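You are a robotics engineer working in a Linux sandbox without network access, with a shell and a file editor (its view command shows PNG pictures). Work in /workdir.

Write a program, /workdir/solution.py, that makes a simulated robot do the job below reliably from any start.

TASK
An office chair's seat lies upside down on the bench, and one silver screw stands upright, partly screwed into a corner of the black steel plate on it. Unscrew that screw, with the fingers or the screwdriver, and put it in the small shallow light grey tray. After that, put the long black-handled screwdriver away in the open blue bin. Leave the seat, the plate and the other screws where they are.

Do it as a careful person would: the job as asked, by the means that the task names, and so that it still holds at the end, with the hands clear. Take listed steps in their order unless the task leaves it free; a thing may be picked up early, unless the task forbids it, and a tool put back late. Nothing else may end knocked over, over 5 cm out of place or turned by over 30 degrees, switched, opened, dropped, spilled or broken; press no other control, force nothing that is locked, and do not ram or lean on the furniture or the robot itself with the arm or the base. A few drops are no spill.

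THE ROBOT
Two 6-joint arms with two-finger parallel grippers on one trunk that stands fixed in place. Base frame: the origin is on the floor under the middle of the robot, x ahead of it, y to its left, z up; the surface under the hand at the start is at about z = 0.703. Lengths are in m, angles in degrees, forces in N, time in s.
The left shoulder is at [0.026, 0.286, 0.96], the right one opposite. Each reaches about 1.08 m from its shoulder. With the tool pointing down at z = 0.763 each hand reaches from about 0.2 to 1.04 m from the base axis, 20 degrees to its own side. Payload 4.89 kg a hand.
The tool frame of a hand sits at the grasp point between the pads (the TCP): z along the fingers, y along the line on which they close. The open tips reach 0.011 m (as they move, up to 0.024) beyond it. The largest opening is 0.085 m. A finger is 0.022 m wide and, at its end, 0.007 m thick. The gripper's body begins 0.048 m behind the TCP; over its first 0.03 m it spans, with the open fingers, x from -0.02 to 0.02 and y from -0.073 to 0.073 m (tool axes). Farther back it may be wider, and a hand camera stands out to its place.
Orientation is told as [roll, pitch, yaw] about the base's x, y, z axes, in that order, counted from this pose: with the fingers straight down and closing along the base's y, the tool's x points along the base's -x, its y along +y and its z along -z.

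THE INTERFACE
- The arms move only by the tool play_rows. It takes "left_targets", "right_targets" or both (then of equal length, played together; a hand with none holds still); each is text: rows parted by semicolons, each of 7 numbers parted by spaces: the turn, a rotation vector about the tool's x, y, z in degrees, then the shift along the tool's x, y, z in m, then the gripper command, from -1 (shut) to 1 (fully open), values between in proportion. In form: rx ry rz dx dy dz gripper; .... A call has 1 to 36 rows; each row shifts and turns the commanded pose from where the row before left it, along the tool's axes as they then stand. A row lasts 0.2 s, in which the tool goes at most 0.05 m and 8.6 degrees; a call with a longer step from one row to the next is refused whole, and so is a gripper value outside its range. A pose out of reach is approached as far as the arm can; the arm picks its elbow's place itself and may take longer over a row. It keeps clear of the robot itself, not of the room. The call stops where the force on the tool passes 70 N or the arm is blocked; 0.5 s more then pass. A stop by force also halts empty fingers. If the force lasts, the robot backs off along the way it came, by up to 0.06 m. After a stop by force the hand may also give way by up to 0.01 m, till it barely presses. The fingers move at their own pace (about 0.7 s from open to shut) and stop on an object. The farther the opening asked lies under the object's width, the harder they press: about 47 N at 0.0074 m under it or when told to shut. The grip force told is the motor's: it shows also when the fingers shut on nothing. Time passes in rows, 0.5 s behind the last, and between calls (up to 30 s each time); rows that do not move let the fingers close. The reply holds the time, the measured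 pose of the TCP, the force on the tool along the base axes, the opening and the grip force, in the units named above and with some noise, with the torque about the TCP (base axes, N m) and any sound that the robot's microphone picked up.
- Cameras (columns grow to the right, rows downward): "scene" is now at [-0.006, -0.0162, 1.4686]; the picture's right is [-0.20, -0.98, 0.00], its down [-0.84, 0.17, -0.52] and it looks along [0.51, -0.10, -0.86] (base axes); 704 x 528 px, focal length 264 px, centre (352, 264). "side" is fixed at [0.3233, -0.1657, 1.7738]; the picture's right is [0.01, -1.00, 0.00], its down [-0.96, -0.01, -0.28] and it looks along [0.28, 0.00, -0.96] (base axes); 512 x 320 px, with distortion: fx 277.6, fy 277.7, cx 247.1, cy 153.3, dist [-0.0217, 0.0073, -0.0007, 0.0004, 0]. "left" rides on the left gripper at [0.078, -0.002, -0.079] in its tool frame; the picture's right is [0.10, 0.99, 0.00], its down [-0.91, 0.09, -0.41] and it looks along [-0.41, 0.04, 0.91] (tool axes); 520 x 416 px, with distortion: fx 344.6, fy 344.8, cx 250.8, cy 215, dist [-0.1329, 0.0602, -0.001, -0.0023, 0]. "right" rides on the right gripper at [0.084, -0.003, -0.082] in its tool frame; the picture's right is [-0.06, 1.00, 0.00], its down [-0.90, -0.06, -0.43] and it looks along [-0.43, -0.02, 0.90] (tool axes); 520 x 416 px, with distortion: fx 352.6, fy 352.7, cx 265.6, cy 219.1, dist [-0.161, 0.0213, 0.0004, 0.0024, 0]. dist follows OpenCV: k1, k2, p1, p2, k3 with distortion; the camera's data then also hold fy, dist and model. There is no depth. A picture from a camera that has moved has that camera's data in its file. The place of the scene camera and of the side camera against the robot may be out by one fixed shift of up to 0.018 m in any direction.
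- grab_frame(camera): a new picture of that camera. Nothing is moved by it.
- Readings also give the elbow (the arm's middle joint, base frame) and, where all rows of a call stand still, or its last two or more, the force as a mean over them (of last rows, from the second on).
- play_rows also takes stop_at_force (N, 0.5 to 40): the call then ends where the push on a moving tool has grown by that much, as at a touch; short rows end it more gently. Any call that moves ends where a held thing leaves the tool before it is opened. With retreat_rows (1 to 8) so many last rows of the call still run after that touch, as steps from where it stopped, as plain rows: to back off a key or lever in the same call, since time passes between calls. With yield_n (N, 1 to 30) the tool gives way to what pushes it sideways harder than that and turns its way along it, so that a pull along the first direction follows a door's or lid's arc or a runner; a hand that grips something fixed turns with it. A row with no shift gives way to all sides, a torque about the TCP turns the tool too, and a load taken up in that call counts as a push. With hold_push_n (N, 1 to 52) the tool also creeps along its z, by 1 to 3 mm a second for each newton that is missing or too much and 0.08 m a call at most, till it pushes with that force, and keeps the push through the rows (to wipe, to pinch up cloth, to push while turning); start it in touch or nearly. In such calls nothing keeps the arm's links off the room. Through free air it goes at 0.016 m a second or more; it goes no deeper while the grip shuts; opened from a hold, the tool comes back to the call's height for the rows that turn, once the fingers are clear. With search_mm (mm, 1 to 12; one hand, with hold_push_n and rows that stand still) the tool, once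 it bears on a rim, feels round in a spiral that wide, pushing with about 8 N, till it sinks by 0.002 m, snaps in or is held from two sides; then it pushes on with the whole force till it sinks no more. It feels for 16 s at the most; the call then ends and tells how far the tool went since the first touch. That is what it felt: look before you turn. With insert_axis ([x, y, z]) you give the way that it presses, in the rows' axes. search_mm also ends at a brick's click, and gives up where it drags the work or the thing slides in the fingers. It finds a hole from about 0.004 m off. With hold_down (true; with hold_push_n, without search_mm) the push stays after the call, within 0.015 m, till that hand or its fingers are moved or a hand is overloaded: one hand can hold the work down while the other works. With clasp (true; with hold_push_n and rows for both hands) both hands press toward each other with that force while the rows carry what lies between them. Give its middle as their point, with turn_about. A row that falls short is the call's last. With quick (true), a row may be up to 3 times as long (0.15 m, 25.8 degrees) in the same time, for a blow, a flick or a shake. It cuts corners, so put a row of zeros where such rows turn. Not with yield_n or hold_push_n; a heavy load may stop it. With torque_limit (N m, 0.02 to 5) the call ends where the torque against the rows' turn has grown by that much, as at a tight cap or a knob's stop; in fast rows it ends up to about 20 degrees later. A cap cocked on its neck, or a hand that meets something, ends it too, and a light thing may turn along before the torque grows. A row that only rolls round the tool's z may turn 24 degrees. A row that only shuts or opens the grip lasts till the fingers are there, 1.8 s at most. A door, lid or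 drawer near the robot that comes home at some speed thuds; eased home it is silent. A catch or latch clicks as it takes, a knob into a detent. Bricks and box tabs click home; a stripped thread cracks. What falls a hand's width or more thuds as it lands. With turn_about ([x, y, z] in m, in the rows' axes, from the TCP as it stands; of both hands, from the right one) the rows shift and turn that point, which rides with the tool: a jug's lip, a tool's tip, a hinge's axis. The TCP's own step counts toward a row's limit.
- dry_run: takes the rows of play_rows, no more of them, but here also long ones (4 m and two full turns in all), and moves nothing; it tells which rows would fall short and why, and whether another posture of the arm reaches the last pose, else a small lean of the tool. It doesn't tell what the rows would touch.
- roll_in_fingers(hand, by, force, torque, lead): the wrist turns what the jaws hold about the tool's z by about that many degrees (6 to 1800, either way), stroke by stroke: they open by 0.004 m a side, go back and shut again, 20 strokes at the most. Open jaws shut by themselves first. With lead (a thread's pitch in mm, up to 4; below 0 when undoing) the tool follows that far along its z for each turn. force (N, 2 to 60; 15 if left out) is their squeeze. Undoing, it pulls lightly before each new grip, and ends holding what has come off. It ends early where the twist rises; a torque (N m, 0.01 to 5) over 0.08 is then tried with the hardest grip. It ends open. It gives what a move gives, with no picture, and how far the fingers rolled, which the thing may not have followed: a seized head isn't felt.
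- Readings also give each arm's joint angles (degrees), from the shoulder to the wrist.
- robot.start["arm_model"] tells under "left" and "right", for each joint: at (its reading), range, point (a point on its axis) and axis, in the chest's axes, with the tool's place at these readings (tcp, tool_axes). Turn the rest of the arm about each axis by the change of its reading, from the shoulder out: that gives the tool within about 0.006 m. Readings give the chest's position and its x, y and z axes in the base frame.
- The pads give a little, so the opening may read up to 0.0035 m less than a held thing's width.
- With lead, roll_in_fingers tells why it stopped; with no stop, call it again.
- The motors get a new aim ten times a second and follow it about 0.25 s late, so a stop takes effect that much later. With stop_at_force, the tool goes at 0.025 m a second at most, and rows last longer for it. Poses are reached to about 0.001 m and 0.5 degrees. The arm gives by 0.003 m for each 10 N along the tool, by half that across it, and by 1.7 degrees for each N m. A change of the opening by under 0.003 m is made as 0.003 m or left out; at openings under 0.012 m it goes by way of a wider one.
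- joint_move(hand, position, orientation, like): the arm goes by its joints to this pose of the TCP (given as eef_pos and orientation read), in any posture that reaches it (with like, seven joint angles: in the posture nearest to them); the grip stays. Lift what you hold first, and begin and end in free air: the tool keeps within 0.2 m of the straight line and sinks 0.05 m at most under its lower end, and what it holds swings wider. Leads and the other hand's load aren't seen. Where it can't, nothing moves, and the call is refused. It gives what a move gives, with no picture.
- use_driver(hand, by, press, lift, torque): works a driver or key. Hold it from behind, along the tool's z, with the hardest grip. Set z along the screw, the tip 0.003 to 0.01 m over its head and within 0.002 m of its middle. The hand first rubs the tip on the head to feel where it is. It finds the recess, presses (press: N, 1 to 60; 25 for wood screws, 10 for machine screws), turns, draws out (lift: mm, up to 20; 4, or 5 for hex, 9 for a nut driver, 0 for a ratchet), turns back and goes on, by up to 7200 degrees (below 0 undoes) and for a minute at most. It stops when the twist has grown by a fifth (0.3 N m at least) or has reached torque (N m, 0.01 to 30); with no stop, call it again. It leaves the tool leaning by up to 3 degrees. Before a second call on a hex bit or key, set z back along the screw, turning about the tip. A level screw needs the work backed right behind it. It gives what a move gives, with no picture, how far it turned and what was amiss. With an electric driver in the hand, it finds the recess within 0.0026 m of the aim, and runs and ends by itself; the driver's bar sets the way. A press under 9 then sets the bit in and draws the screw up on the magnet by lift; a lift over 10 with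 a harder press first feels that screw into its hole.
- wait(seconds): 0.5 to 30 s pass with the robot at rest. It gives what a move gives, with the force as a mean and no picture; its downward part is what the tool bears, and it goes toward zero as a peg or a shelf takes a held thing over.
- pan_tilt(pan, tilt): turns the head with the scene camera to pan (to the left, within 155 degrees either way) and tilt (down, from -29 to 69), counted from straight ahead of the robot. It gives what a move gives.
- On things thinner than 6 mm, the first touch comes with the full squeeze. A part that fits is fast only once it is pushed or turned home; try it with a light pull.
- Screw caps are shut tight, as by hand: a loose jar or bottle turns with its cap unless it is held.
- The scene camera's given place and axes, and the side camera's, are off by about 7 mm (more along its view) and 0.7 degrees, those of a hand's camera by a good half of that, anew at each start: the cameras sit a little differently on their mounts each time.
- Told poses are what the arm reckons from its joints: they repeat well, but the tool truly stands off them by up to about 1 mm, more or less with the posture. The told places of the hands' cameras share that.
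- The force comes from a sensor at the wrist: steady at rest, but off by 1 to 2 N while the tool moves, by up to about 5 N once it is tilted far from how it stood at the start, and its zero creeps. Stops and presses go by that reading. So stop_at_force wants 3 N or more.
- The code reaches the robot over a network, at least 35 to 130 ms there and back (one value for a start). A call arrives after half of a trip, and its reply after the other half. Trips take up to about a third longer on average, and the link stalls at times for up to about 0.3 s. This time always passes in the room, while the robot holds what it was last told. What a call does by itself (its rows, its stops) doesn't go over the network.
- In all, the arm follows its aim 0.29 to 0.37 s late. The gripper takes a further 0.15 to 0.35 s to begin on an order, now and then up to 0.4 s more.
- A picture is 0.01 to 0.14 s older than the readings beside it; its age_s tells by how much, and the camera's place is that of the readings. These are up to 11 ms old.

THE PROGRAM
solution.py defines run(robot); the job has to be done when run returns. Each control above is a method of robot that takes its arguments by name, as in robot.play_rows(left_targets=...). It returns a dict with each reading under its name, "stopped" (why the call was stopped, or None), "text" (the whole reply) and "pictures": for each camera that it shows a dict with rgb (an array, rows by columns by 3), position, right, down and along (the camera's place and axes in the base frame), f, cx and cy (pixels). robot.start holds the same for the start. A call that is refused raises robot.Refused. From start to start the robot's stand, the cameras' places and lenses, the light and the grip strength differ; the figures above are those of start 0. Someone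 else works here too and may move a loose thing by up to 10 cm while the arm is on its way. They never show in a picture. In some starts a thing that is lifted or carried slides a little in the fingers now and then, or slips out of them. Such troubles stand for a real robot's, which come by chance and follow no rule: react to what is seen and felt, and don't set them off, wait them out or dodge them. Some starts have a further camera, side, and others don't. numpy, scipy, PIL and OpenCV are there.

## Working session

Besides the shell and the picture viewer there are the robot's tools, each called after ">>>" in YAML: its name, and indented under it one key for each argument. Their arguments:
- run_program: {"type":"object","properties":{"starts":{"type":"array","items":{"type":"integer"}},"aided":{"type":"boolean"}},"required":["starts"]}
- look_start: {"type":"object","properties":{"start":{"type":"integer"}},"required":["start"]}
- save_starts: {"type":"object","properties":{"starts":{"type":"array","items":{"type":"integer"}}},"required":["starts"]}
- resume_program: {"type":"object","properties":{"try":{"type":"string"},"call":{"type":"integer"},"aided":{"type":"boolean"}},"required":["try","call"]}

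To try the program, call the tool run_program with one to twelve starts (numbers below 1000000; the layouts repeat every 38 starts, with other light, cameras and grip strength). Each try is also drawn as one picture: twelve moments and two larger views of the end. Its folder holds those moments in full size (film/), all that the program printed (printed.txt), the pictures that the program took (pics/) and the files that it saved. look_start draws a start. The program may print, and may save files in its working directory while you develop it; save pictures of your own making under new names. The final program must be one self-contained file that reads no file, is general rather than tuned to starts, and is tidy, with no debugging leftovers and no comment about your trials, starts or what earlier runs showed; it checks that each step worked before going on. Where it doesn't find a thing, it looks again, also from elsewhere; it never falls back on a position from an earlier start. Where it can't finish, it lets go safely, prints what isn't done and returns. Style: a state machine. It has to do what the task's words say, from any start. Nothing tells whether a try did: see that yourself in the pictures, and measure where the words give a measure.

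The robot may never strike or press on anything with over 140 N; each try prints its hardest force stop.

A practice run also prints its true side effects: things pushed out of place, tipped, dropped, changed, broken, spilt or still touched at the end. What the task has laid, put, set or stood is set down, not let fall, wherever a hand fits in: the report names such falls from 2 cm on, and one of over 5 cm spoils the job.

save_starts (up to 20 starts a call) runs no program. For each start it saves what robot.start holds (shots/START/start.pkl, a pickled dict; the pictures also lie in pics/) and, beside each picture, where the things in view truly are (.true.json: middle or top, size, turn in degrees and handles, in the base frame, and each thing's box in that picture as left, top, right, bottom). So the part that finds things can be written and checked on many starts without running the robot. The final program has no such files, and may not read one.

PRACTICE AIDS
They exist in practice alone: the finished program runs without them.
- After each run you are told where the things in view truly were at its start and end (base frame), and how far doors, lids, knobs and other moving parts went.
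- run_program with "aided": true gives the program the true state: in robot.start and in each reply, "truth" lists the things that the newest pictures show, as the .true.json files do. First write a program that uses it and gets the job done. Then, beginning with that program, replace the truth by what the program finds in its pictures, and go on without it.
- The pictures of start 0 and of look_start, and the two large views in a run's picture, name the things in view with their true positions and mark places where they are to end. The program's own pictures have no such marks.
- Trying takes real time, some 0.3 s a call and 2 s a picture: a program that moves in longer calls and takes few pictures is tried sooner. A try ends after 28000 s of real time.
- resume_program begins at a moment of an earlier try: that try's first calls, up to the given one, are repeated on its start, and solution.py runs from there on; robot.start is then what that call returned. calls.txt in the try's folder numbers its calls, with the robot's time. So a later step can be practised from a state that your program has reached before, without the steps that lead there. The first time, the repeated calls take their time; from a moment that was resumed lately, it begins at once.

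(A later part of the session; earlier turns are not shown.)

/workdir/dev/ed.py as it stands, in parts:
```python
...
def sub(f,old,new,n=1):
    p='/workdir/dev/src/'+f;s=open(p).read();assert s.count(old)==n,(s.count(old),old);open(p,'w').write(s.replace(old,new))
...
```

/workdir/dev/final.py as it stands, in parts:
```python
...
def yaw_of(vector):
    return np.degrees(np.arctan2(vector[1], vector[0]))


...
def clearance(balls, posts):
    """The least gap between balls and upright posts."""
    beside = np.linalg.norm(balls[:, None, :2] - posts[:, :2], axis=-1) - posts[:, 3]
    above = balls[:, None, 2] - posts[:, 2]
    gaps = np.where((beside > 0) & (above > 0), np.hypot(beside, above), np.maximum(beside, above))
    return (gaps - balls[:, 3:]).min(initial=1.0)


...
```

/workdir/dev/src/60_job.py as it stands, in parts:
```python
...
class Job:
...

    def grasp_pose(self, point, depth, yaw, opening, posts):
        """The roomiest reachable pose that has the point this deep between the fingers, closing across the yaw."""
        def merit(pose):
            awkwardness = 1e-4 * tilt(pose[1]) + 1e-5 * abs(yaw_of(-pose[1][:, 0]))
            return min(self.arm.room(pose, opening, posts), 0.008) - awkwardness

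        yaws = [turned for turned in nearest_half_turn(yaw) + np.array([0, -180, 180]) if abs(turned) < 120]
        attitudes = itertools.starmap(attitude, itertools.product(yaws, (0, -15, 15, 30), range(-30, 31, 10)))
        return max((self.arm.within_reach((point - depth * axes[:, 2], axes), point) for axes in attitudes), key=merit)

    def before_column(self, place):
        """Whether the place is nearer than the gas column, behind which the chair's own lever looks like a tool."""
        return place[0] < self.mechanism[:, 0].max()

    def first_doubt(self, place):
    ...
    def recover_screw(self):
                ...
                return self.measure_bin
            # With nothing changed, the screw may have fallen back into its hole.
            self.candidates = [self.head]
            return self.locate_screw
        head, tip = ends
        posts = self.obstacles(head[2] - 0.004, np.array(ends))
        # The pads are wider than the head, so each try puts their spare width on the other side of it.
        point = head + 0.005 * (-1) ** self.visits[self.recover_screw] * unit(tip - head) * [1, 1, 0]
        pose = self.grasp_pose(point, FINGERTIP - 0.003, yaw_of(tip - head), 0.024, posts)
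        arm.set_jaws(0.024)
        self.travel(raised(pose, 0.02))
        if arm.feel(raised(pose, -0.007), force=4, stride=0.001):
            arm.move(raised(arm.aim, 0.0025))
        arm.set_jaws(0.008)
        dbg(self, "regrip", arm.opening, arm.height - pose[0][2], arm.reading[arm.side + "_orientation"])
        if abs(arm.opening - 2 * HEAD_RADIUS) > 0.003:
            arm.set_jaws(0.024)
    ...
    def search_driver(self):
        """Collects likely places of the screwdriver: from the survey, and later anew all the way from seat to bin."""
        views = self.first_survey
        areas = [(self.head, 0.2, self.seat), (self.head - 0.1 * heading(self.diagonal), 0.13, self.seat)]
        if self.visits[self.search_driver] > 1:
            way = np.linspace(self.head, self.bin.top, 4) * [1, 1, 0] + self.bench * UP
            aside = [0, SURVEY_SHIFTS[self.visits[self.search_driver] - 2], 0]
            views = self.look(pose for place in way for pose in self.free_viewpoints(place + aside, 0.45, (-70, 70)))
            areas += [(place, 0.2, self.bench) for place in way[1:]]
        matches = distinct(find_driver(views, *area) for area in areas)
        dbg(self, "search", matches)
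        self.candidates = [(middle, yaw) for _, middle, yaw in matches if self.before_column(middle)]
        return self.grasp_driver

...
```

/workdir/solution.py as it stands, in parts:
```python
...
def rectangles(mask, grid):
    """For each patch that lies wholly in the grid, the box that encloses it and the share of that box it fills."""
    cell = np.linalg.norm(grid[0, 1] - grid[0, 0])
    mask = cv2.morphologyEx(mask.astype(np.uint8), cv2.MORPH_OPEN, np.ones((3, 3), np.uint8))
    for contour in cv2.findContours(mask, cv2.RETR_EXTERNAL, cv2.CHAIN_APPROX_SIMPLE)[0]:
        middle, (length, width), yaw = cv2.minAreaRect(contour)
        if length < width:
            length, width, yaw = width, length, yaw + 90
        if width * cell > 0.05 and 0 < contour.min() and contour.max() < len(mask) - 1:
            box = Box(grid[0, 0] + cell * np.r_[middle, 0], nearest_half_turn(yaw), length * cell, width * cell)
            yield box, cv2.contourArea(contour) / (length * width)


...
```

```bash
cd /workdir/dev && cat src/00_head.py src/10_geom.py src/20_cam.py
```

```text
"""Unscrews the upright screw from a chair seat's plate, lays it in the tray and stows the screwdriver in the bin.

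The left arm does the work. Everything is located with its hand camera, whose mount is calibrated on the way.
Lengths are in m, angles in degrees and forces in N. A pose is a pair (position, rotation matrix) in the base frame.
"""
import contextlib
import itertools
from collections import Counter, namedtuple

import cv2
import numpy as np
from scipy.optimize import least_squares
from scipy.spatial import cKDTree
from scipy.spatial.transform import Rotation

UP = np.array([0.0, 0.0, 1.0])
LEVEL = np.eye(3)
FINGERS_DOWN = np.diag([-1.0, 1.0, -1.0])
FULL_OPENING = 0.085
FINGERTIP = 0.024
CAMERA_ABOUT = np.array([0.08, 0.0, -0.08])


# ---------------------------------------------------------------- geometry

def unit(vectors):
    return vectors / np.maximum(np.linalg.norm(vectors, axis=-1, keepdims=True), 1e-12)


def turn(vector):
    return Rotation.from_rotvec(vector, degrees=True).as_matrix()


def turn_between(start, end):
    return Rotation.from_matrix(start.T @ end).as_rotvec(degrees=True)


def heading(yaw):
    yaw = np.radians(yaw)
    return np.stack([np.cos(yaw), np.sin(yaw), np.zeros_like(yaw)], axis=-1)


def yaw_of(vector):
    return np.degrees(np.arctan2(vector[1], vector[0]))


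def nearest_half_turn(yaw, to=0.0):
    return (yaw - to + 90) % 180 - 90 + to


def attitude(yaw, lean=0.0, roll=0.0):
    """Tool axes with the camera looking along yaw; lean swings the fingertips ahead, roll to the left."""
    return turn([0, 0, yaw]) @ turn([0, -lean, 0]) @ turn([roll, 0, 0]) @ FINGERS_DOWN


def tilt(axes):
    return np.degrees(np.arccos(min(1, -axes[2, 2])))


def raised(pose, height):
    return pose[0] + height * UP, pose[1]


def partway(start, end, share):
    return start[0] + share * (end[0] - start[0]), start[1] @ turn(share * turn_between(start[1], end[1]))


def plane(centre, half, cell, yaw=0.0):
    """A level square grid of points; its columns run along yaw and its rows to the left of that."""
    steps = np.arange(-round(half / cell), round(half / cell) + 1) * cell
    return centre + steps[None, :, None] * heading(yaw) + steps[:, None, None] * heading(yaw + 90)


def placed(balls, pose):
    """Balls (x, y, z, radius) given in a pose's own frame, moved into the frame that the pose is given in."""
    return np.c_[balls[:, :3] @ pose[1].T + pose[0], balls[:, 3]]


def finger_balls(opening, side):
    """One finger and its linkage as balls in the tool frame."""
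    swing = np.arccos((opening / 2 - 0.0057) / 0.0575)
    pivot = np.array([0.0132, -0.077]) + 0.0575 * np.array([np.cos(swing), np.sin(swing)])
    knuckle = np.array([0.0306, -0.083]) + 0.0317 * np.array([np.cos(swing - 0.99), np.sin(swing - 0.99)])
    half = [(0.009, y, z, 0.0065) for y, z in np.linspace(knuckle, pivot + [0.018, -0.0065], 4)]
    half += [(0.008, opening / 2 + 0.004, pivot[1] + rise, 0.004) for rise in (0.005, 0.023, 0.041)]
    half += [(0.012, 0.0132, -0.07, 0.008)]
    return np.vstack([np.array(half) * [front, side, 1, 1] for front in (-1, 1)])


def hand_balls(opening):
    """The fingers, the gripper's body and its camera as balls in the tool frame."""
    camera = [(0.084 + 0.0091 * a - 0.0041 * c, 0.01 * b, -0.093 + 0.0041 * a + 0.0091 * c, 0.006)
              for a, b, c in itertools.product((-1, 1), repeat=3)]
    body = [(0, 0, -0.10, 0.04), (0, 0, -0.14, 0.042), (0, 0, -0.18, 0.045), (0.06, 0, -0.115, 0.008),
            (-0.045, 0, -0.12, 0.015)]
    return np.vstack([finger_balls(opening, -1), finger_balls(opening, 1), camera, body])


# ---------------------------------------------------------------- cameras

class View:
    """One hand-camera picture. Pixels that the hand or its load hide hold NaN."""

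    def __init__(self, camera, picture, screens):
        self.camera = camera
        self.told_origin = np.array(picture["position"], float)
        self.told_axes = np.array([picture["right"], picture["down"], picture["along"]], float)
        self.lens = np.array([[picture["f"], 0, picture["cx"]],
                              [0, picture.get("fy", picture["f"]), picture["cy"]], [0, 0, 1]], float)
        self.distortion = np.array(picture.get("dist", np.zeros(5)), float)
        self.rgb = np.array(picture["rgb"], np.float32)
        self.screens = screens
        grey = (16 * np.sqrt(brightness(self.rgb))).astype(np.uint8)
        visible = cv2.erode(self.blank_hand(), np.ones((25, 25), np.uint8))
        spots, self.descriptors = cv2.SIFT_create(1200, contrastThreshold=0.012).detectAndCompute(grey, visible)
        self.sights = np.zeros((0, 3))
        if spots:
            flat = cv2.undistortPoints(np.array([[spot.pt] for spot in spots]), self.lens, self.distortion)[:, 0]
            self.sights = unit(np.c_[flat, np.ones(len(flat))])

    @property
    def origin(self):
        return self.told_origin + self.camera.mount[:3] @ self.told_axes

    def pixels(self, points):
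        local = (points - self.origin) @ (turn(self.camera.mount[3:]) @ self.told_axes).T
        x, y = np.moveaxis(local[..., :2] / np.maximum(local[..., 2:], 0.005), -1, 0)
        k1, k2, p1, p2, k3 = self.distortion
        r2 = np.minimum(x * x + y * y, 2.0)
        radial = 1 + r2 * (k1 + r2 * (k2 + r2 * k3)) + np.clip(2 * p1 * y + 2 * p2 * x, -0.05, 0.05)
        return np.stack([x * radial + p2 * r2, y * radial + p1 * r2], -1) * self.lens.diagonal()[:2] + self.lens[:2, 2]

    def blank_hand(self):
        """Blanks what the hand and its load hide, and returns the mask of the rest."""
        visible = np.ones(self.rgb.shape[:2], np.uint8)
        for balls in self.screens:
            shell = balls[:, None, :3] + (balls[:, None, 3:] + 0.003) * np.r_[np.eye(3), -np.eye(3)]
            cv2.fillConvexPoly(visible, cv2.convexHull(self.pixels(shell).reshape(-1, 2).astype(np.int32)), 0)
        self.rgb[visible == 0] = np.nan
        return visible

    def colours(self, points):
        """What the picture shows at a 2-D array of points."""
        return cv2.remap(self.rgb, self.pixels(points).astype(np.float32), None, cv2.INTER_LINEAR,
                         borderMode=cv2.BORDER_CONSTANT, borderValue=[np.nan] * 3)


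class Camera:
    """A hand camera: its pictures, the correction to its told mount, and the points that it has triangulated."""

    MOUNT_SPREAD = np.array([0.004, 0.004, 0.005, 0.4, 0.4, 0.4])

    def __init__(self):
        self.views = []
        self.matches = []
        self.mount = np.zeros(6)
        self.cloud = np.zeros((0, 3))

    def add(self, picture, screens):
        view = View(self, picture, screens)
        for index, earlier in list(enumerate(self.views))[-8:]:
            if min(len(view.sights), len(earlier.sights)) < 2:
                continue
            for best, second in cv2.BFMatcher().knnMatch(view.descriptors, earlier.descriptors, 2):
                if best.distance < 0.7 * second.distance:
                    self.matches.append([[len(self.views), *view.sights[best.queryIdx]],
                                         [index, *earlier.sights[best.trainIdx]]])
        self.views.append(view)
        return view

    def crossings(self, matches, mount):
        """For each pair of matched sight lines: how far they miss each other, where they meet, and at what sine."""
        index = matches[..., 0].astype(int)
        axes = np.array([view.told_axes for view in self.views])
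        origins = (np.array([view.told_origin for view in self.views]) + mount[:3] @ axes)[index]
        rays = np.einsum("npi,npij->npj", matches[..., 1:], (turn(mount[3:]) @ axes)[index])
        normal, baseline = np.cross(rays[:, 0], rays[:, 1]), origins[:, 1] - origins[:, 0]
        sine = np.linalg.norm(normal, axis=1) + 1e-9
        distance = (np.cross(baseline, rays[:, 1]) * normal).sum(1) / sine ** 2
        points = origins[:, 0] + distance[:, None] * rays[:, 0]
        return (baseline * normal).sum(1) / sine, points, sine * (distance > 0.1)

    def calibrate(self):
        """Corrects the mount so that the sight lines to matched features meet."""
        matches = np.array(self.matches).reshape(-1, 2, 4)
        miss, _, sine = self.crossings(matches, self.mount)
        matches = matches[(np.abs(miss) < 0.015) & (sine > 0.08)]
        if len(matches) < 30:
            return
        pair = (matches[:, 0, 0] * len(self.views) + matches[:, 1, 0]).astype(int)
        weight = 2 * np.minimum(1, np.sqrt(15 / np.bincount(pair)[pair]))

        def errors(mount, tolerance):
            return np.r_[weight * np.arctan(self.crossings(matches, mount)[0] / tolerance), mount / self.MOUNT_SPREAD]

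        for tolerance in (0.004, 0.001):
            self.mount = least_squares(errors, self.mount, x_scale=self.MOUNT_SPREAD, args=(tolerance,)).x
        miss, points, sine = self.crossings(matches, self.mount)
        self.cloud = points[(np.abs(miss) < 0.001) & (sine > 0.2)]
        for view in self.views[-8:]:
            view.blank_hand()


def brightness(rgb):
    return rgb.mean(-1)


def whiteness(rgb):
    return np.sqrt(rgb.min(-1))


def warmth(rgb):
    return (rgb[..., 0] + rgb[..., 1]) / 2 - rgb[..., 2]


def silveriness(rgb):
    return np.sqrt(np.abs(brightness(rgb) + 2 * warmth(rgb)))


def blueness(rgb):
    return rgb[..., 2] - rgb[..., 0]


def fused(layers, share, least=1):
    """The value that ranks at this share among the layers that see each cell; NaN where fewer than least do."""
    ranked = np.sort(layers, axis=0)
    count = np.isfinite(ranked).sum(0)
    value = np.take_along_axis(ranked, (share * np.maximum(count - 1, 0)).astype(int)[None], 0)[0]
    return np.where(count >= least, value, np.nan)


def blurred(image, sigma):
    """Gaussian blur that leaves out unseen cells."""
    seen = np.isfinite(image).astype(np.float32)
    total, weight = (cv2.GaussianBlur(layer, (0, 0), sigma) for layer in (np.nan_to_num(image), seen))
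    return np.where(weight > 0.3, total / np.maximum(weight, 0.3), np.nan)


def fit_outline(views, shade, outline, guess, spread, searches):
    """Moves a model until its outline lies where shade falls off outward in the pictures.

    outline(parameters) gives points and their level outward normals. Returns the parameters, and the share of the
    visible outline that ended on an edge.
    """
    guess, spread = np.array(guess, float), np.array(spread, float)
    parameters = guess
    for search in searches:
        points, normals = outline(parameters)
        steps = np.linspace(-search, search, 33)
        shades = np.array([shade(view.colours(points[:, None] + steps[:, None] * normals[:, None])) for view in views])
        fall = (shades[..., :-2] - shades[..., 2:]) * np.exp(-(steps[1:-1] / search) ** 2)
        seen_by, index = np.nonzero(np.isfinite(fall).all(-1))
        if len(index) < len(points) / 4:
            return parameters, 0.0
        fall = fall[seen_by, index]
        edge = points[index] + steps[1:-1][fall.argmax(1), None] * normals[index]
        weight = np.clip(fall.max(1) / (np.percentile(fall.max(1), 60) + 1e-9), 0, 1)
        origins = np.array([view.origin for view in views])[seen_by]
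        across = unit(np.cross(edge - origins, np.cross(UP, normals[index])))

        def misses(trial):
            return ((outline(trial)[0][index] - edge) * across).sum(1)

        def errors(trial):
            return np.r_[weight * np.arcsinh(misses(trial) * 8 / search), (trial - guess) / spread]

        parameters = least_squares(errors, parameters, x_scale=spread).x
    return parameters, np.mean((np.abs(misses(parameters)) < search / 3) & (weight > 0.3))
```

```bash
cd /workdir/dev && cat src/30_see.py
```

```text
# ---------------------------------------------------------------- finding things

BENCH_ABOUT = 0.70
BENCH_MIDDLE = np.array([0.65, 0.0])
SEAT_THICKNESS = 0.075
THREAD_PITCH = 0.001
SCREW_LENGTH, HEAD_RADIUS, HEAD_DOME = 0.029, 0.0067, 0.002
TRAY_SIZE = (0.10, 0.13, 0.022)
TRAY_DEPTH = 0.018
BIN_SIZE = (0.235, 0.15, 0.125)
BIN_LIP = 0.53
# One side of the screwdriver's outline from its tip to near its butt, counted from its middle.
DRIVER_PROFILE = np.array([(-0.106, 0.0025), (-0.055, 0.0025), (-0.003, 0.0025), (-0.003, 0.0085), (0.02, 0.0085),
                           (0.054, 0.0165), (0.1, 0.0167)])
DRIVER_REST = 0.013

# An open box: the middle of its rim, the yaw of its length, and its size at the rim.
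Box = namedtuple("Box", "top yaw length width")
# A match of the screwdriver: how well it fits, its middle, and its axes, of which the first points to its butt.
Driver = namedtuple("Driver", "score middle axes")


def densest_level(cloud, low, high):
    """The height between low and high at which most points lie, or None if too few do."""
    heights = cloud[(cloud[:, 2] > low) & (cloud[:, 2] < high), 2]
    level = max(np.arange(low, high, 0.001), key=lambda z: np.sum(np.abs(heights - z) < 0.003))
    heights = heights[np.abs(heights - level) < 0.004]
    return np.median(heights) if len(heights) >= 20 else None


def peaks(score, count, apart):
    """The cells of the highest peaks, best first."""
    score = np.nan_to_num(score, nan=-9.0).astype(np.float32)
    rows, columns = np.nonzero(score == cv2.dilate(score, np.ones((apart, apart), np.uint8)))
    return [(rows[k], columns[k]) for k in np.argsort(-score[rows, columns])[:count]]


def distinct(finds):
    """The finds (score, place, ...), best first, without those that lie at the place of a better one."""
    finds = sorted(finds, key=lambda find: -find[0])
    return [find for k, find in enumerate(finds)
            if all(np.linalg.norm(find[1] - better[1]) > 0.025 for better in finds[:k])]


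def around(image, radius):
    """The image's values at twelve places on a circle round each cell."""
    return np.array([np.roll(image, shift, (0, 1))
                     for shift in np.round(radius * heading(np.arange(0, 360, 30))[:, :2]).astype(int)])


def find_upright_screws(views, cloud, seat):
    """Likely screw heads, best first: small bright discs that stand above the seat at the edge of something black."""
    cell, found = 0.0015, []
    fabric = cloud[np.abs(cloud[:, 2] - seat) < 0.004]
    for rise in np.arange(0.014, 0.032, 0.004):
        grid = plane(np.median(fabric, axis=0) + rise * UP, 0.3, cell)
        colours = np.array([view.colours(grid) for view in views])
        light = fused(brightness(colours), 0.2, least=3)
        tint = fused(warmth(colours), 0.3, least=3)
        ring = around(blurred(light, 0.002 / cell), 0.012 / cell)
        black = np.sort(around(blurred(light, 0.005 / cell), 0.03 / cell), axis=0)
        warm = blurred(tint, 0.003 / cell) - around(blurred(tint, 0.003 / cell), 0.013 / cell).mean(0)
        disc = blurred(light, 0.003 / cell)
        score = (np.log((disc + 10) / (ring.max(0) / 2 + ring.mean(0) / 2 + 10))
                 + 3 * np.clip(warm / (disc + 20), -1, 0.1)
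                 + np.minimum(np.log((black[8] + 10) / (black[2] + 10)), 0.6))
        on_seat = cKDTree(fabric[:, :2]).query(grid[::8, ::8, :2], k=[15])[0][..., 0] < 0.15
        score[~np.kron(on_seat, np.ones((8, 8), bool))[:len(score), :len(score)]] = np.nan
        found += [(score[peak], grid[peak]) for peak in peaks(score, 4, 15)]
    return distinct(found)


def slopes(image):
    """The image's gradient as complex numbers."""
    down, right = np.gradient(image)
    return np.nan_to_num(right + 1j * down)


def plate_diagonal(views, head, seat):
    """The yaw that halves the plate's corner, pointing inward from the screw."""
    foot, yaws = np.r_[head[:2], seat + 0.005], np.arange(0, 360, 5)
    ring = foot + heading(yaws)[:, None] * np.linspace(0.022, 0.04, 8)[:, None]
    light = fused([brightness(view.colours(ring)).mean(1) for view in views], 0.5)
    dark = light < (np.nanpercentile(light, 10) + np.nanpercentile(light, 80)) / 2
    inward = yaws[np.argmax(np.maximum(0, np.cos(np.radians(yaws[:, None] - yaws))) @ dark)]
    corner = fused([brightness(view.colours(plane(foot, 0.07, 0.001))) for view in views], 0.5)
    edges = slopes(blurred(np.sqrt(corner), 1.5))
    diagonal = np.angle(np.sum(edges ** 4 / (np.abs(edges) ** 2 + 1e-9)), deg=True) / 4 + 45
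    return (inward + np.clip((diagonal - inward + 45) % 90 - 45, -15, 15) + 180) % 360 - 180


def fit_screw_head(views, head):
    """The middle of the screw head's rim, and the share of that rim that was seen."""
    normals = heading(np.arange(0, 360, 10))
    return fit_outline(views, silveriness, lambda centre: (centre + HEAD_RADIUS * normals, normals),
                       head, [0.01] * 3, (0.005, 0.003, 0.002))


def rectangles(mask, grid):
    """For each patch that lies wholly in the grid, the box round it and the share of that box that it spans."""
    cell = np.linalg.norm(grid[0, 1] - grid[0, 0])
    mask = cv2.morphologyEx(mask.astype(np.uint8), cv2.MORPH_OPEN, np.ones((3, 3), np.uint8))
    for contour in cv2.findContours(mask, cv2.RETR_EXTERNAL, cv2.CHAIN_APPROX_SIMPLE)[0]:
        middle, (length, width), yaw = cv2.minAreaRect(contour)
        if length < width:
            length, width, yaw = width, length, yaw + 90
        if width * cell > 0.05 and 0 < contour.min() and contour.max() < len(mask) - 1:
            box = Box(grid[0, 0] + cell * np.r_[middle, 0], nearest_half_turn(yaw), length * cell, width * cell)
            yield box, cv2.contourArea(cv2.convexHull(contour)) / (length * width)


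def fit_box(views, shade, box, spread, searches, dip=0.0):
    """Fits a box's rim, whose near side lies lower by dip. Returns the box and the share of the rim that was seen."""
    along = np.tile(np.linspace(-0.38, 0.38, 14), 4)
    ahead, left = heading(np.repeat([0, 90, 180, 270], 14)).T[:2].round()

    def outline(parameters):
        yaw, length, width = parameters[3:]
        points = np.c_[(ahead / 2 + left * along) * length, (left / 2 + ahead * along) * width, -dip * (ahead < 0)]
        axes = turn(yaw * UP).T
        return parameters[:3] + points @ axes, np.c_[ahead, left] @ axes[:2]

    found, seen = fit_outline(views, shade, outline, [*box.top, *box[1:]], spread, searches)
    return Box(found[:3], *found[3:]), seen


def find_tray(views, centre, half, bench):
    """The tray: a light rectangle of its size at the height of its rim."""
    grid = plane(np.r_[centre[:2], bench + TRAY_SIZE[2]], half, 0.003)
    light = fused([view.colours(grid).min(-1) for view in views], 0.5)
    for threshold in np.nanpercentile(light, 99.7) * np.arange(0.8, 0.29, -0.07):
        for box, filled in rectangles(light > threshold, grid):
            if filled > 0.85 and np.allclose([box.width, box.length], TRAY_SIZE[:2], rtol=0.15):
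                box = Box(box.top, nearest_half_turn(box.yaw + 90), *TRAY_SIZE[:2])
                tray, seen = fit_box(views, whiteness, box, (0.02, 0.02, 0.002, 10, 0.005, 0.005), (0.015, 0.005))
                if seen > 0.75:
                    return tray
    return None


def tray_contents(view, tray):
    """A millimetre grid over the tray's floor, and which of its cells something covers."""
    grid = plane(tray.top - TRAY_DEPTH * UP + 0.004 * UP, 0.07, 0.001, tray.yaw)
    blue = np.nan_to_num(blurred(view.colours(grid)[..., 2], 1), nan=255)
    floor = cv2.morphologyEx(blue, cv2.MORPH_CLOSE, np.ones((15, 15), np.uint8))
    return grid, (blue < 0.8 * floor) & (depth_inside(tray, grid) > 0.012)


def depth_inside(box, points):
    """How far within the box's sides the points lie."""
    local = np.abs((points - box.top) @ turn(box.yaw * UP))
    return np.minimum(box.length / 2 - local[..., 0], box.width / 2 - local[..., 1])


def find_bin(views, centre, half, bench):
    """The bin, roughly: a blue rectangle of about its size."""
    grid = plane(np.r_[centre[:2], bench + 0.9 * BIN_SIZE[2]], half, 0.004)
    blue = blurred(fused([blueness(view.colours(grid)) for view in views], 0.2), 1)
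    usual, bluest = np.nanpercentile(blue, [35, 99.5])
    for share in (0.4, 0.25, 0.55):
        for box, filled in rectangles(blue > usual + share * max(bluest - usual, 40), grid):
            if filled > 0.75 and np.allclose([box.length, box.width], BIN_SIZE[:2], rtol=0.3):
                return box
    return None


def edge_field(views, grid):
    """For each cell, the doubled direction of the edge on which the views agree, as two channels."""
    field, count = 0, 0
    for view in views:
        light = blurred(np.sqrt(brightness(view.colours(grid))), 0.8)
        edges = slopes(light)
        field, count = field + edges ** 2 / (np.abs(edges) ** 2 + 0.15 ** 2), count + np.isfinite(light)
    field = field / np.maximum(count, min(len(views), 2))
    return np.dstack([field.real, field.imag]).astype(np.float32)


def find_driver(views, centre, reach, axes=LEVEL, sweeps=range(-180, 180, 3)):
    """The best match of the screwdriver's outline in the plane that the first two axes span through the centre."""
    cell = 0.001
    grid = centre + plane(np.zeros(3), reach + 0.12, cell) @ axes.T
    field = edge_field(views, grid)
    fine = cv2.GaussianBlur(field, (0, 0), 0.7)
    coarse = cv2.GaussianBlur(field, (0, 0), 1.5)[::3, ::3]
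    coarse = coarse - cv2.GaussianBlur(coarse, (0, 0), 3)
    corners = DRIVER_PROFILE @ [[1, 1], [1j, -1j]] / cell
    points = np.linspace(corners[:-1].ravel(), corners[1:].ravel(), 14, axis=1)[:, 1:-1]
    facing = -np.exp(2j * np.angle(np.gradient(points, axis=1)))

    def sweep(yaw):
        spin = np.exp(1j * np.radians(yaw))
        template, cells = np.zeros((81, 81), complex), np.round(points * spin / 3) + 40 + 40j
        np.add.at(template, (cells.imag.astype(int), cells.real.astype(int)), facing * spin ** 2)
        score = cv2.filter2D(coarse[..., 0], -1, template.real) + cv2.filter2D(coarse[..., 1], -1, template.imag)
        _, best, _, (column, row) = cv2.minMaxLoc(score[40:-40, 40:-40])
        return best, 3 * complex(column + 40, row + 40), yaw

    def refine(_, place, yaw):
        along, across, yaws = (axis.reshape(-1, 1) for axis in np.mgrid[-6:6.1, -3:3.1:0.5, yaw - 3:yaw + 3.1:0.5])
        spin = np.exp(1j * np.radians(yaws))
        places = place + (along + 1j * across) * spin
        cells = (places + points.ravel() * spin).astype(np.complex64)
        seen = cv2.remap(fine, cells.real.copy(), cells.imag.copy(), cv2.INTER_LINEAR) @ [1, -1j]
        stretches = (seen * facing.ravel() * spin ** 2).real.reshape(-1, *points.shape).mean(2)
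        # A geometric mean, so that every stretch of the outline has to show.
        score = np.exp(np.log(np.maximum(stretches, 0.05)).mean(1))
        best = score.argmax()
        middle = grid[0, 0] + cell * axes @ np.r_[places[best].real, places[best].imag, 0]
        return Driver(score[best], middle, axes @ turn(yaws[best] * UP))

    rough = sorted(map(sweep, sweeps), key=lambda match: -match[0])[:10]
    return max(itertools.starmap(refine, rough), key=lambda driver: driver.score)


def fit_leaning_driver(views, driver):
    """Improves a match by pitching it about its handle, for a screwdriver that may lean on something."""
    def pitched(pitch, rise):
        axes = driver.axes @ turn([0, pitch, 0])
        return find_driver(views, driver.middle + 0.05 * (driver.axes - axes)[:, 0] + rise * UP, 0.015, axes, (-5, 0, 5))

    for pitches, rise in ((range(-32, 33, 8), 0.012), ((-4, 0, 4), 0.005), ((-2, 0, 2), 0.002)):
        driver = max(itertools.starmap(pitched, itertools.product(pitches, (-rise, 0, rise))), key=lambda fit: fit.score)
    return driver


def changes(pairs, grid, shade):
    """How much the shade has risen at each cell between pictures taken from the same places."""
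    rises = []
    for before, after in pairs:
        old, new = before.colours(grid), after.colours(grid)
        exposure = np.nanmedian((before.rgb + 1) / (after.rgb + 1), axis=(0, 1))
        rises.append(blurred(shade(new * exposure - old), 1))
    return fused(rises, 0.4, least=2)


def find_fallen_screws(pairs, floors):
    """Places, best first, where something small and warm in tint has appeared."""
    cell, found = 0.002, []
    for floor in floors:
        grid = plane(np.r_[BENCH_MIDDLE, floor + 0.004], 0.55, cell)
        gain = blurred(changes(pairs, grid, lambda rgb: warmth(rgb) + 0.3 * np.abs(brightness(rgb))), 1.5)
        score = gain - np.nan_to_num(np.abs(around(gain, 0.03 / cell))).max(0)
        found += [(score[peak], grid[peak]) for peak in peaks(score, 3, 15)]
    return [place for score, place in distinct(found) if score > 7]


def fit_fallen_screw(views, place):
    """The head and the tip of a screw that lies or stands near this place, or None."""
    cell, patches = 0.0005, []
    for rise in np.arange(-0.004, 0.03, 0.002):
        grid = plane(place + rise * UP, 0.05, cell)
        tint = blurred(fused([warmth(view.colours(grid)) for view in views], 0, least=2), 1.5)
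        tint = np.nan_to_num(tint - np.nanmedian(tint))
        warm = (tint > np.clip(0.4 * tint[50:-50, 50:-50].max(), 4, 10)).astype(np.uint8)
        for gap in (1, 17):
            count, labels = cv2.connectedComponents(cv2.dilate(warm, np.ones((gap, gap), np.uint8)))
            for patch in (labels * warm == label for label in range(1, count)):
                size, middle = np.linalg.norm(np.ptp(grid[patch], axis=0)), grid[patch].mean(0)
                if np.linalg.norm((middle - place)[:2]) < 0.025 and 0.4 < size / SCREW_LENGTH < 1.5:
                    patches.append((tint[patch].sum(), grid[patch]))
    if not patches:
        return None
    points = max(patches, key=lambda patch: patch[0])[1]
    middle = points.mean(0)
    axis, sideways = np.linalg.svd(points - middle, full_matrices=False)[2][:2]
    along, across = (points - middle) @ axis, (points - middle) @ sideways
    if np.ptp(along) < 0.6 * SCREW_LENGTH:
        return middle, middle - (SCREW_LENGTH - HEAD_DOME) * UP
    centre = (along.min() + along.max()) / 2
    to_head = axis * np.sign((along - centre) @ across ** 2) * SCREW_LENGTH / 2
    return middle + centre * axis + 0.8 * to_head, middle + centre * axis - to_head
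```

```bash
cd /workdir/dev && cat src/40_arm.py src/50_plan.py; cat inj.py; cat t_ld.py; cat mk.py; cat sv.py
```

```text
# ---------------------------------------------------------------- arms

class Slipped(Exception):
    """What the hand carried has left it."""


class Hindered(Exception):
    """Something was in the way of a move that should have been free."""


class Arm:
    """One arm with its gripper and camera."""

    def __init__(self, robot, side):
        self.robot, self.side = robot, side
        self.mirror = 1 if side == "left" else -1
        self.base = np.array([0.06, 0.42 * self.mirror, 0.96])
        self.camera = Camera()
        self.reading = robot.start
        self.aim = self.pose
        self.aimed_opening = min(self.opening, FULL_OPENING)
        self.load = []

    @property
    def pose(self):
        angles = Rotation.from_euler("xyz", self.reading[self.side + "_orientation"], degrees=True)
        return np.array(self.reading[self.side + "_eef_pos"], float), angles.as_matrix() @ FINGERS_DOWN

    @property
    def height(self):
        return self.pose[0][2]

    @property
    def opening(self):
        return self.reading[self.side + "_opening"]

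    def wrist(self, pose):
        """The middles of the two wrist joints behind the tool, and the forearm's end in the shoulder's plane."""
        outer = pose[0] - 0.242 * pose[1][:, 2]
        span = outer - self.base
        offset = -0.134 * self.mirror
        sideways = heading(yaw_of(span) - np.degrees(np.arcsin(offset / max(np.hypot(*span[:2]), 0.2))) + 90)
        inner = outer - 0.1 * unit(np.cross(pose[1][:, 2], sideways))
        return np.array([outer, inner, inner - offset * sideways])

    def reaches(self, pose):
        return np.linalg.norm(self.wrist(pose)[2] - self.base) < 0.808

    def within_reach(self, pose, pivot=None):
        """The pose, leant outward about the pivot as far as the arm's length makes necessary."""
        pivot = pose[0] if pivot is None else pivot
        hinge = unit(np.cross(pose[0] - self.base, UP))
        for angle in range(45):
            lean = turn(hinge * angle)
            leant = pivot + lean @ (pose[0] - pivot), lean @ pose[1]
            if self.reaches(leant):
                break
        return leant

    def play(self, steps, **options):
        """Plays the steps as rows and tells whether they were stopped."""
        grip = np.clip(2 * self.aimed_opening / FULL_OPENING - 1, -1, 1)
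        rows = [" ".join(f"{value:.5f}" for value in (*step, grip)) for step in steps]
        for first in range(0, len(rows), 36):
            targets = {self.side + "_targets": "; ".join(rows[first:first + 36])}
            self.reading = self.robot.play_rows(**targets, **options)
            if self.reading["stopped"]:
                self.aim = self.pose
                return True
        return False

    def feel(self, *poses, force=None, stride=0.04):
        """Goes through the poses in straight lines until it meets that force, and tells whether it was stopped."""
        steps = []
        for pose in poses:
            shift, spin = pose[0] - self.aim[0], turn_between(self.aim[1], pose[1])
            count = int(max(np.linalg.norm(shift) / stride, np.linalg.norm(spin) / 8)) + 1
            steps += [(*spin / count, *shift @ self.aim[1] @ turn(spin * k / count) / count) for k in range(count)]
            self.aim = pose
        stopped = self.play(steps + [np.zeros(6)], **({"stop_at_force": force} if force else {}))
        if self.load or not self.grips():
            # Rows are relative, so the reckoned aim is drawn back toward the reading whenever the hand is free.
            position, axes = self.pose
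            self.aim = (self.aim[0] + position) / 2, axes @ turn(turn_between(axes, self.aim[1]) / 2)
        if self.load and stopped:
            self.play([np.zeros(6)] * 2)
        if self.load and not self.grips():
            self.load = []
            raise Slipped
        return stopped

    def move(self, *poses, careful=False):
        if self.feel(*poses, force=8 if careful else None):
            raise Hindered

    def room(self, pose, opening, posts):
        """The least gap between the posts and the hand or wrist at this pose."""
        wrist = np.c_[self.wrist(pose), np.full(3, 0.06)]
        return clearance(np.vstack([placed(hand_balls(opening), pose), wrist]), posts)

    def travel(self, pose, height, posts):
        """Goes up to this height, across on the robot's side of the posts, and carefully down to the pose."""
        start, end = (self.within_reach(raised(low, height - low[0][2])) if low[0][2] < height else low
                      for low in (self.aim, pose))

        def way(farthest):
            return [start, *((np.minimum(position, [farthest, 2, 2]), axes) for position, axes in (start, end)), end]

        def freedom(poses):
            passed = (partway(*leg, share) for leg in zip(poses, poses[1:]) for share in np.linspace(0, 1, 9))
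            return round(min(0.02, *(self.room(point, self.opening, posts) for point in passed)), 3)

        self.move(*max([[start, end], way(0.85), way(0.75), way(0.65)], key=freedom))
        if end is not pose:
            self.move(pose, careful=True)

    def set_jaws(self, opening):
        if abs(opening - self.aimed_opening) > 0.0005:
            self.aimed_opening = opening
            self.play([np.zeros(6)])

    def grips(self):
        return self.opening > self.aimed_opening + 0.0015

    def release(self):
        self.load = []
        self.set_jaws(min(self.opening + 0.008, FULL_OPENING))

    def viewpoint(self, target, distance, yaw, lean=0.0):
        axes = attitude(yaw, lean)
        sight = CAMERA_ABOUT + distance * np.array([-0.38, 0, 0.925])
        return self.within_reach((target - axes @ sight, axes), target)

    def picture(self):
        screens = [finger_balls(self.opening, -1), finger_balls(self.opening, 1), *self.load]
        picture = self.robot.grab_frame(camera=self.side)["pictures"][self.side]
        return self.camera.add(picture, [placed(balls, self.pose) for balls in screens])


# ---------------------------------------------------------------- planning

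DRIVER_BALLS = np.array([(along, 0, 0, radius) for along, radius in
                         ((-0.106, 0.003), (-0.06, 0.003), (0, 0.009), (0.04, 0.014), (0.07, 0.018), (0.092, 0.018))])


def inverse(pose):
    return -pose[0] @ pose[1], pose[1].T


def rim_posts(box):
    """A box's walls as posts (x, y, top, radius)."""
    corners = np.array([(1, 1, 0), (-1, 1, 0), (-1, -1, 0), (1, -1, 0)]) * [box.length / 2, box.width / 2, 0]
    points = np.linspace(corners, np.roll(corners, 1, 0), 20).reshape(-1, 3)
    return np.c_[box.top + points @ turn(box.yaw * UP).T, np.zeros(len(points))]


def clearance(balls, posts):
    """The least gap between balls and upright posts."""
    beside = np.linalg.norm(balls[:, None, :2] - posts[:, :2], axis=-1) - posts[:, 3]
    above = balls[:, None, 2] - posts[:, 2]
    gaps = np.where((beside > 0) & (above > 0), np.hypot(beside, above), np.maximum(beside, above))
    return (gaps - balls[:, 3:]).min(initial=1.0)


def bin_gaps(points, radius, length, width, height):
    """Gaps from balls to the bin's sides, back with its ledge, low front and floor; the origin is under its middle."""
    x, y, z = points[..., 0], np.abs(points[..., 1]), points[..., 2]
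    wall = np.interp(z, [0, height], [0.0075, 0.0035]) - 2 * np.maximum(0, z - radius - height - 0.002)
    ledge = np.interp(z + radius, [height - 0.06, height - 0.03], [0, 0.012])
    front = np.maximum(length / 2 - wall + x, np.minimum(z - BIN_LIP * height, width / 2 - 0.016 - y))
    return np.stack([width / 2 - wall - y, length / 2 - wall - ledge - x, front, z + 0.005]) - radius


def plan_insertion(box, bench, driver, opening):
    """Tool poses that lower the screwdriver, given by its pose in the tool frame, slantwise into the narrow bin."""
    tool = inverse(driver)
    balls = np.vstack([placed(hand_balls(opening + 0.005), tool), DRIVER_BALLS])
    heights = 0.023 + 0.0125 * np.arange(12)[::-1]

    def poses(path):
        return np.c_[path[:, :2], heights], Rotation.from_euler("xyz", 10 * path[:, 2:]).as_matrix()

    def costs(flat):
        path = flat.reshape(-1, 5)
        middles, axes = poses(path)
        points = np.einsum("nij,kj->nki", axes, balls[:, :3]) + middles[:, None]
        gaps = bin_gaps(points, balls[:, 3], box.length, box.width, box.top[2] - bench)
        nearness = np.sqrt((np.logaddexp(0, -gaps / 0.003) ** 2).sum((0, 2)))
        return np.r_[2 * nearness, 25 * np.diff(path, axis=0).ravel(), 1.5 * path[:, 2:4].ravel(), 30 * path[-1, 3]]

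    slant = np.radians(nearest_half_turn(25, to=-yaw_of(-tool[1][:, 0])))
    path = least_squares(costs, np.tile([0, 0, 0, 0, slant / 10], len(heights)), max_nfev=40).x.reshape(-1, 5)
    frame, foot = turn(box.yaw * UP), np.r_[box.top[:2], bench]
    return [(foot + frame @ (middle + axes @ tool[0]), frame @ axes @ tool[1]) for middle, axes in zip(*poses(path))]


def _hook(s,n,k):
    j=s.__dict__.get('job')
    if not j or n!='play_rows' or 'left_targets' not in k: return
    done=s.__dict__.setdefault('done',set());st=s.state
    rng=np.random.default_rng(int(s.start['left_eef_pos'][0]*1e4)+len(st)+SEED)
    rows=k['left_targets'].split('; ')
    if st in DROP and st not in done and j.arm.load and len(rows)>8:
        done.add(st);i=int(rng.uniform(*DROP[st])*len(rows));g=rows[0].split()[-1]
        rows+=['0 0 0 0 0 0 '+g]*12
        for m in range(i,i+5): rows[m]=' '.join(rows[m].split()[:6])+' %.3f'%(-.4 if st=='lay_screw' else -.05)
        k['left_targets']='; '.join(rows[:36]);print('INJECT',st,i,len(rows)-12)
SEED=1
DROP={"lay_screw":(.2,.6),"stow_driver":(.05,.2)}
from rd import *
from multiprocessing import Pool
D=pickle.load(open('/tmp/ld.pkl','rb'))
def f(k):
    cv2.setNumThreads(1);d=D[k];t=time.time()
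    way=np.linspace(d['head'],d['bin'],4)*[1,1,0]
    M=distinct(find_driver(d['views'],p+(z+DRIVER_REST)*UP,.2) for p in way for z in np.linspace(d['bench'],d['seat'],4))
    t1=time.time();F=[fit_leaning_driver(d['views'],m) for m in M]
    o=f"{d['name']} {d['true']} {t1-t:.0f}s {time.time()-t1:.0f}s\n  "
    for m,x in zip(M,F): o+=f"{m.score:.2f}>{x.score:.2f}"+(f"*({(x.middle-d['true']).round(3)} p{np.degrees(np.arcsin(x.axes[2,0])):.0f}) " if np.linalg.norm(x.middle-d['true'])<.05 else ' ')
    return o
with Pool(4) as p: print('\n'.join(p.map(f,range(len(D)))))
import glob,sys,re
src=''.join(open(f).read() for f in sorted(glob.glob('/workdir/dev/src/[0-9]*.py'))).rstrip('\n')+'\n'
open('/workdir/dev/final.py','w').write(src)
if sys.argv[1:]==['clean']: open('/workdir/solution.py','w').write(re.sub(r'(?m)^ *dbg\(.*\n','',src))
elif sys.argv[1:]: open('/workdir/solution.py','w').write(src+''.join(open('/workdir/dev/'+t).read() for t in sys.argv[1:]))
from rp import *
from multiprocessing import Pool
import warnings;warnings.simplefilter('ignore')
def f(p):
    cv2.setNumThreads(1)
    cam=pickle.load(open(p,'rb'));v=cam.views;c=cam.cloud
    seat=densest_level(c,.74,.85);bench=densest_level(c,seat-.09,seat-.06) or seat-.075
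    t=find_tray(v,BENCH_MIDDLE,.5,bench);b=find_bin(v,BENCH_MIDDLE,.5,bench);s=find_upright_screws(v,c,seat)
    g=plane(np.r_[BENCH_MIDDLE,bench+.022],.5,.003);light=fused([w.colours(g).min(-1) for w in v],.5)
    T=[];F=[]
    for th in np.nanpercentile(light, 99.7) * np.arange(0.8, 0.29, -0.07):
        for box,filled in rectangles(light>th,g):
            if filled>.7 and np.allclose([box.width, box.length], TRAY_SIZE[:2], rtol=0.25):
                bb=Box(box.top, nearest_half_turn(box.yaw + 90), *TRAY_SIZE[:2])
                seen=fit_box(v, whiteness, bb, (0.02, 0.02, 0.002, 10, 0.005, 0.005), (0.015, 0.005))[1]
                ok=filled>.85 and np.allclose([box.width, box.length], TRAY_SIZE[:2], rtol=0.15) and seen>.6
                (T if .6<box.top[0]<.8 and -.32<box.top[1]<0 else F).append((bool(ok),round(filled,2),round(float(seen),2),box.top[:2].round(2)))
    dr=find_driver(v,s[0][1],.2,seat)
    return p[8:-4],t and t.top[:2].round(2),b and b.top[:2].round(2),b and (round(b.length/.235,2),round(b.width/.15,2)),sum(x[0] for x in T),min([x[2] for x in T]),F,s[0][0],s[1][0],dr[0],np.linalg.norm(dr[1]-s[0][1])
with Pool(4) as p: R=p.map(f,sorted(glob.glob('/tmp/sv/*')))
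for r in R:
    if r[1] is None or r[2] is None or r[6] or r[4]<3 or r[10]>.1: print(*r)
print('tray',np.min([r[1] for r in R],0),np.max([r[1] for r in R],0),'bin',np.min([r[2] for r in R],0),np.max([r[2] for r in R],0),np.min([r[3] for r in R],0),np.max([r[3] for r in R],0))
for k in (4,5,7,8,9): print(k,np.percentile([r[k] for r in R],[0,10,50,90,100]).round(2))
```

```bash
cd /workdir/dev && cp -r src src_leaning && cp src_bak4/*.py src/ && cat ed.py && cat > e.py <<'EOF'
from ed import *
sub('30_see','the box that encloses it and the share of that box it fills.','the box round it and the share of that box that it spans.')
sub('30_see','cv2.contourArea(contour) / (length * width)','cv2.contourArea(cv2.convexHull(contour)) / (length * width)')
sub('60_job','def grasp_pose(self, point, depth, yaw, opening, posts):','def grasp_pose(self, point, depth, yaw, opening, posts, roll=30):')
sub('60_job','range(-30, 31, 10)))','range(-roll, roll + 1, 10)))')
sub('60_job','yaw_of(tip - head), 0.024, posts)','yaw_of(tip - head), 0.024, posts, roll=10)')
sub('60_job','''    def before_column(self, place):
        """Whether the place is nearer than the gas column, behind which the chair's own lever looks like a tool."""
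        return place[0] < self.mechanism[:, 0].max()
''','''    def off_mechanism(self, place):
        """Whether the place is clear of the chair's gas column and of the lever behind it, which look like a tool."""
        return place[0] < self.mechanism[:, 0].max() and clearance(np.array([[*place, 0.01]]), self.mechanism) > 0
''')
EOF
python e.py; sed -i 's/self.before_column/self.off_mechanism/' src/60_job.py; diff -r src src_bak4; python mk.py; python lint.py; ls /tmp/sv | wc -l; ls /workdir; cat mg.py
```

```text
import re
def sub(f,old,new,n=1):
    p='/workdir/dev/src/'+f;s=open(p).read();assert s.count(old)==n,(s.count(old),old);open(p,'w').write(s.replace(old,new))
def between(f,a,b,new):
    p='/workdir/dev/src/'+f;s=open(p).read();assert s.count(a)==1,(s.count(a),a);i=s.index(a);j=s.index(b,i) if b else len(s);open(p,'w').write(s[:i]+new+s[j:])
diff -r src/60_job.py src_bak4/60_job.py
375c375
<         self.candidates = [(middle, yaw) for _, middle, yaw in matches if self.off_mechanism(middle)]
---
>         self.candidates = [(middle, yaw) for _, middle, yaw in matches if self.before_column(middle)]
388c388
<             if score > 0.33 and self.off_mechanism(middle):
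---
>             if score > 0.33 and self.before_column(middle):
1211 149 def __init__(s,r): s.r=r;s.start=r.start;s.Refused=r.Refused;s.log=[('start',{},r.start)];s.T=list(r.start.get('truth',[]));s.seen={};s.hook
1216 123 if 'heard' in x.get('text',''): print('HEARD',[l for l in x['text'].split('\n') if 'heard' in l],x.get('time'))
1221 253 if np.linalg.norm(np.subtract(o,t['centre']))>.004 and ('driver' not in t['name'] or x.get('left_gripper_force',9)+x.get('right_gripper_forc
1226 204 r=job.robot;print('[%d %.0fs]'%(len(r.log)-1,job.arm.reading['time']),*[('%.4f'%x if isinstance(x,float) else str(x).replace('np.float64',''
unused def _hook
unused attr job
1238 lines; dbg 24
65
dev
pics
runs
shots
solution.py
start0
v
import glob,re,sys,numpy as np
for f in sorted(glob.glob(f'/workdir/runs/{sys.argv[1]}_*/out.txt')):
    s=open(f).read();g=lambda p:re.findall(p,s)
    print(f.split('/')[-2][9:],'found',[x[:4] for x in re.findall(r'\(\((\d\.\d+)\)',g(r'found (.*?)Box')[0])],'head',g(r'head \[.*?\] (\S{4})'),'n',len(g('turned')),'lay',g(r'laying (\S+)'),'touch',g(r'\] touch (\S+)'),'new',g(r'new (\d+ \d+ \d+)'),'bin',g(r'bin Box.* (\S{4})\S*\n'),'srch',g(r'search \[\(\((\S{4})'),'drv',g(r'\] driver (\S{4})'),'t',g(r'(?:first|second) touch (\S+)'),'in',g(r'in bin (\S+)'),g('HEARD.*|HIND|SLIP'))Traceback (most recent call last):
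  File "/workdir/dev/e.py", line 2, in <module>
    sub('30_see','the box that encloses it and the share of that box it fills.','the box round it and the share of that box that it spans.')
    ~~~^^^^^^^^^^^^^^^^^^^^^^^^^^^^^^^^^^^^^^^^^^^^^^^^^^^^^^^^^^^^^^^^^^^^^^^^^^^^^^^^^^^^^^^^^^^^^^^^^^^^^^^^^^^^^^^^^^^^^^^^^^^^^^^^^^^^^
  File "/workdir/dev/ed.py", line 3, in sub
    p='/workdir/dev/src/'+f;s=open(p).read();assert s.count(old)==n,(s.count(old),old);open(p,'w').write(s.replace(old,new))
                              ~~~~^^^
FileNotFoundError: [Errno 2] No such file or directory: '/workdir/dev/src/30_see'
```

```bash
cd /workdir/dev && sed -i "s/'30_see'/'30_see.py'/; s/'60_job'/'60_job.py'/" e.py && python e.py; python mk.py; ls /workdir/runs | tail -5; grep -E "head |\] driver|search |grip " /workdir/runs/*021_*16023*/out.txt | cut -c1-220 | head -40
```

```text
020_start23022
020_start24011
021_start16023
021_start197
021_start4005
[30 50s] head [0.8655 0.0808 0.7998] 0.8750 54.8494
[123 226s] regrip 0.0133 -0.0024 [0.0, 0.2, -90.1]
[145 264s] search [((0.3619438113669897), ([0.875 , 0.0094, 0.7911]), (-171.5))]
[151 275s] driver 0.4871 [0.8789 0.0096 0.7911] -171.0000
[157 288s] grip 0.0191 [0.0001 0.0004 0.0004] [6.2, -4.6, 7.7]
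[188 348s] search [((0.294023218973081), ([0.9835, 0.1088, 0.7911]), (13.0)), ((0.24321279377351726), ([0.9049, 0.0014, 0.7911]), (-174.5)), ((0.21426081642904135), ([ 0.6183, -0.2485,  0.7147]), (83.0)), ((0.20251716236
[194 363s] driver 0.2470 [1.0209 0.0177 0.7911] 93.5000
[200 372s] driver 0.2957 [0.9097 0.0082 0.7911] -171.0000
[209 386s] driver 0.3298 [ 0.7007 -0.1543  0.7147] -80.0000
[218 401s] driver 0.2683 [ 0.7009 -0.1521  0.7147] -81.0000
[227 415s] driver 0.2403 [ 0.6993 -0.1633  0.7147] -91.5000
[243 454s] search [((0.30418595876411897), ([0.9881, 0.1223, 0.7911]), (17.0)), ((0.2431198290880933), ([0.9028, 0.001 , 0.7911]), (-178.0)), ((0.1941726574209352), ([ 0.6999, -0.1614,  0.7147]), (-80.0)), ((0.1872058582
[249 469s] driver 0.2393 [1.0232 0.0012 0.7911] 94.5000
[255 478s] driver 0.3684 [0.9883 0.1202 0.7911] 13.0000
[265 495s] driver 0.2427 [1.0253 0.0167 0.7911] -69.5000
[281 535s] search [((0.2190577258343793), ([ 0.6192, -0.2237,  0.7147]), (-81.0)), ((0.20328748109469563), ([ 0.927 , -0.0605,  0.7911]), (-178.5)), ((0.19036445366859717), ([ 0.6259, -0.1723,  0.7147]), (-85.0)), ((0.18
[290 556s] driver 0.2343 [ 0.6996 -0.1633  0.7147] -80.5000
[296 566s] driver 0.2765 [0.9114 0.0154 0.7911] -169.5000
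[305 582s] driver 0.2173 [ 0.6974 -0.1633  0.7147] -87.0000
[311 594s] driver 0.1997 [0.9746 0.1117 0.7911] -153.0000
[327 632s] search [((0.2566999772673395), ([0.9214, 0.0189, 0.7911]), (9.5)), ((0.24870983468134586), ([ 0.2548, -0.036 ,  0.7147]), (76.5)), ((0.20591188392987617), ([0.5926, 0.1315, 0.7147]), (-105.0))]
[333 647s] driver 0.2973 [0.9017 0.014  0.7911] -168.5000
[342 663s] driver 0.2557 [0.2471 0.0899 0.7147] -102.5000
[351 677s] driver 0.2639 [0.7061 0.2365 0.7147] 85.5000
[367 716s] search [((0.45517521819623913), ([ 0.9035, -0.0144,  0.7911]), (169.5)), ((0.2524296601916435), ([ 0.624 , -0.1722,  0.7147]), (-83.5)), ((0.24512298653783426), ([ 0.6193, -0.2516,  0.7147]), (83.0))]
[373 731s] driver 0.2595 [0.9085 0.0064 0.7911] -171.5000
[382 746s] driver 0.2536 [ 0.7005 -0.1629  0.7147] -81.5000
[391 762s] driver 0.3284 [ 0.701  -0.1505  0.7147] -80.0000
[407 803s] search [((0.2512232635246119), ([0.996 , 0.2022, 0.7911]), (12.5)), ((0.2315720039144912), ([0.9081, 0.0185, 0.7911]), (-166.5)), ((0.23112433495428503), ([0.2613, 0.0494, 0.7147]), (-90.5)), ((0.1950270703449
```

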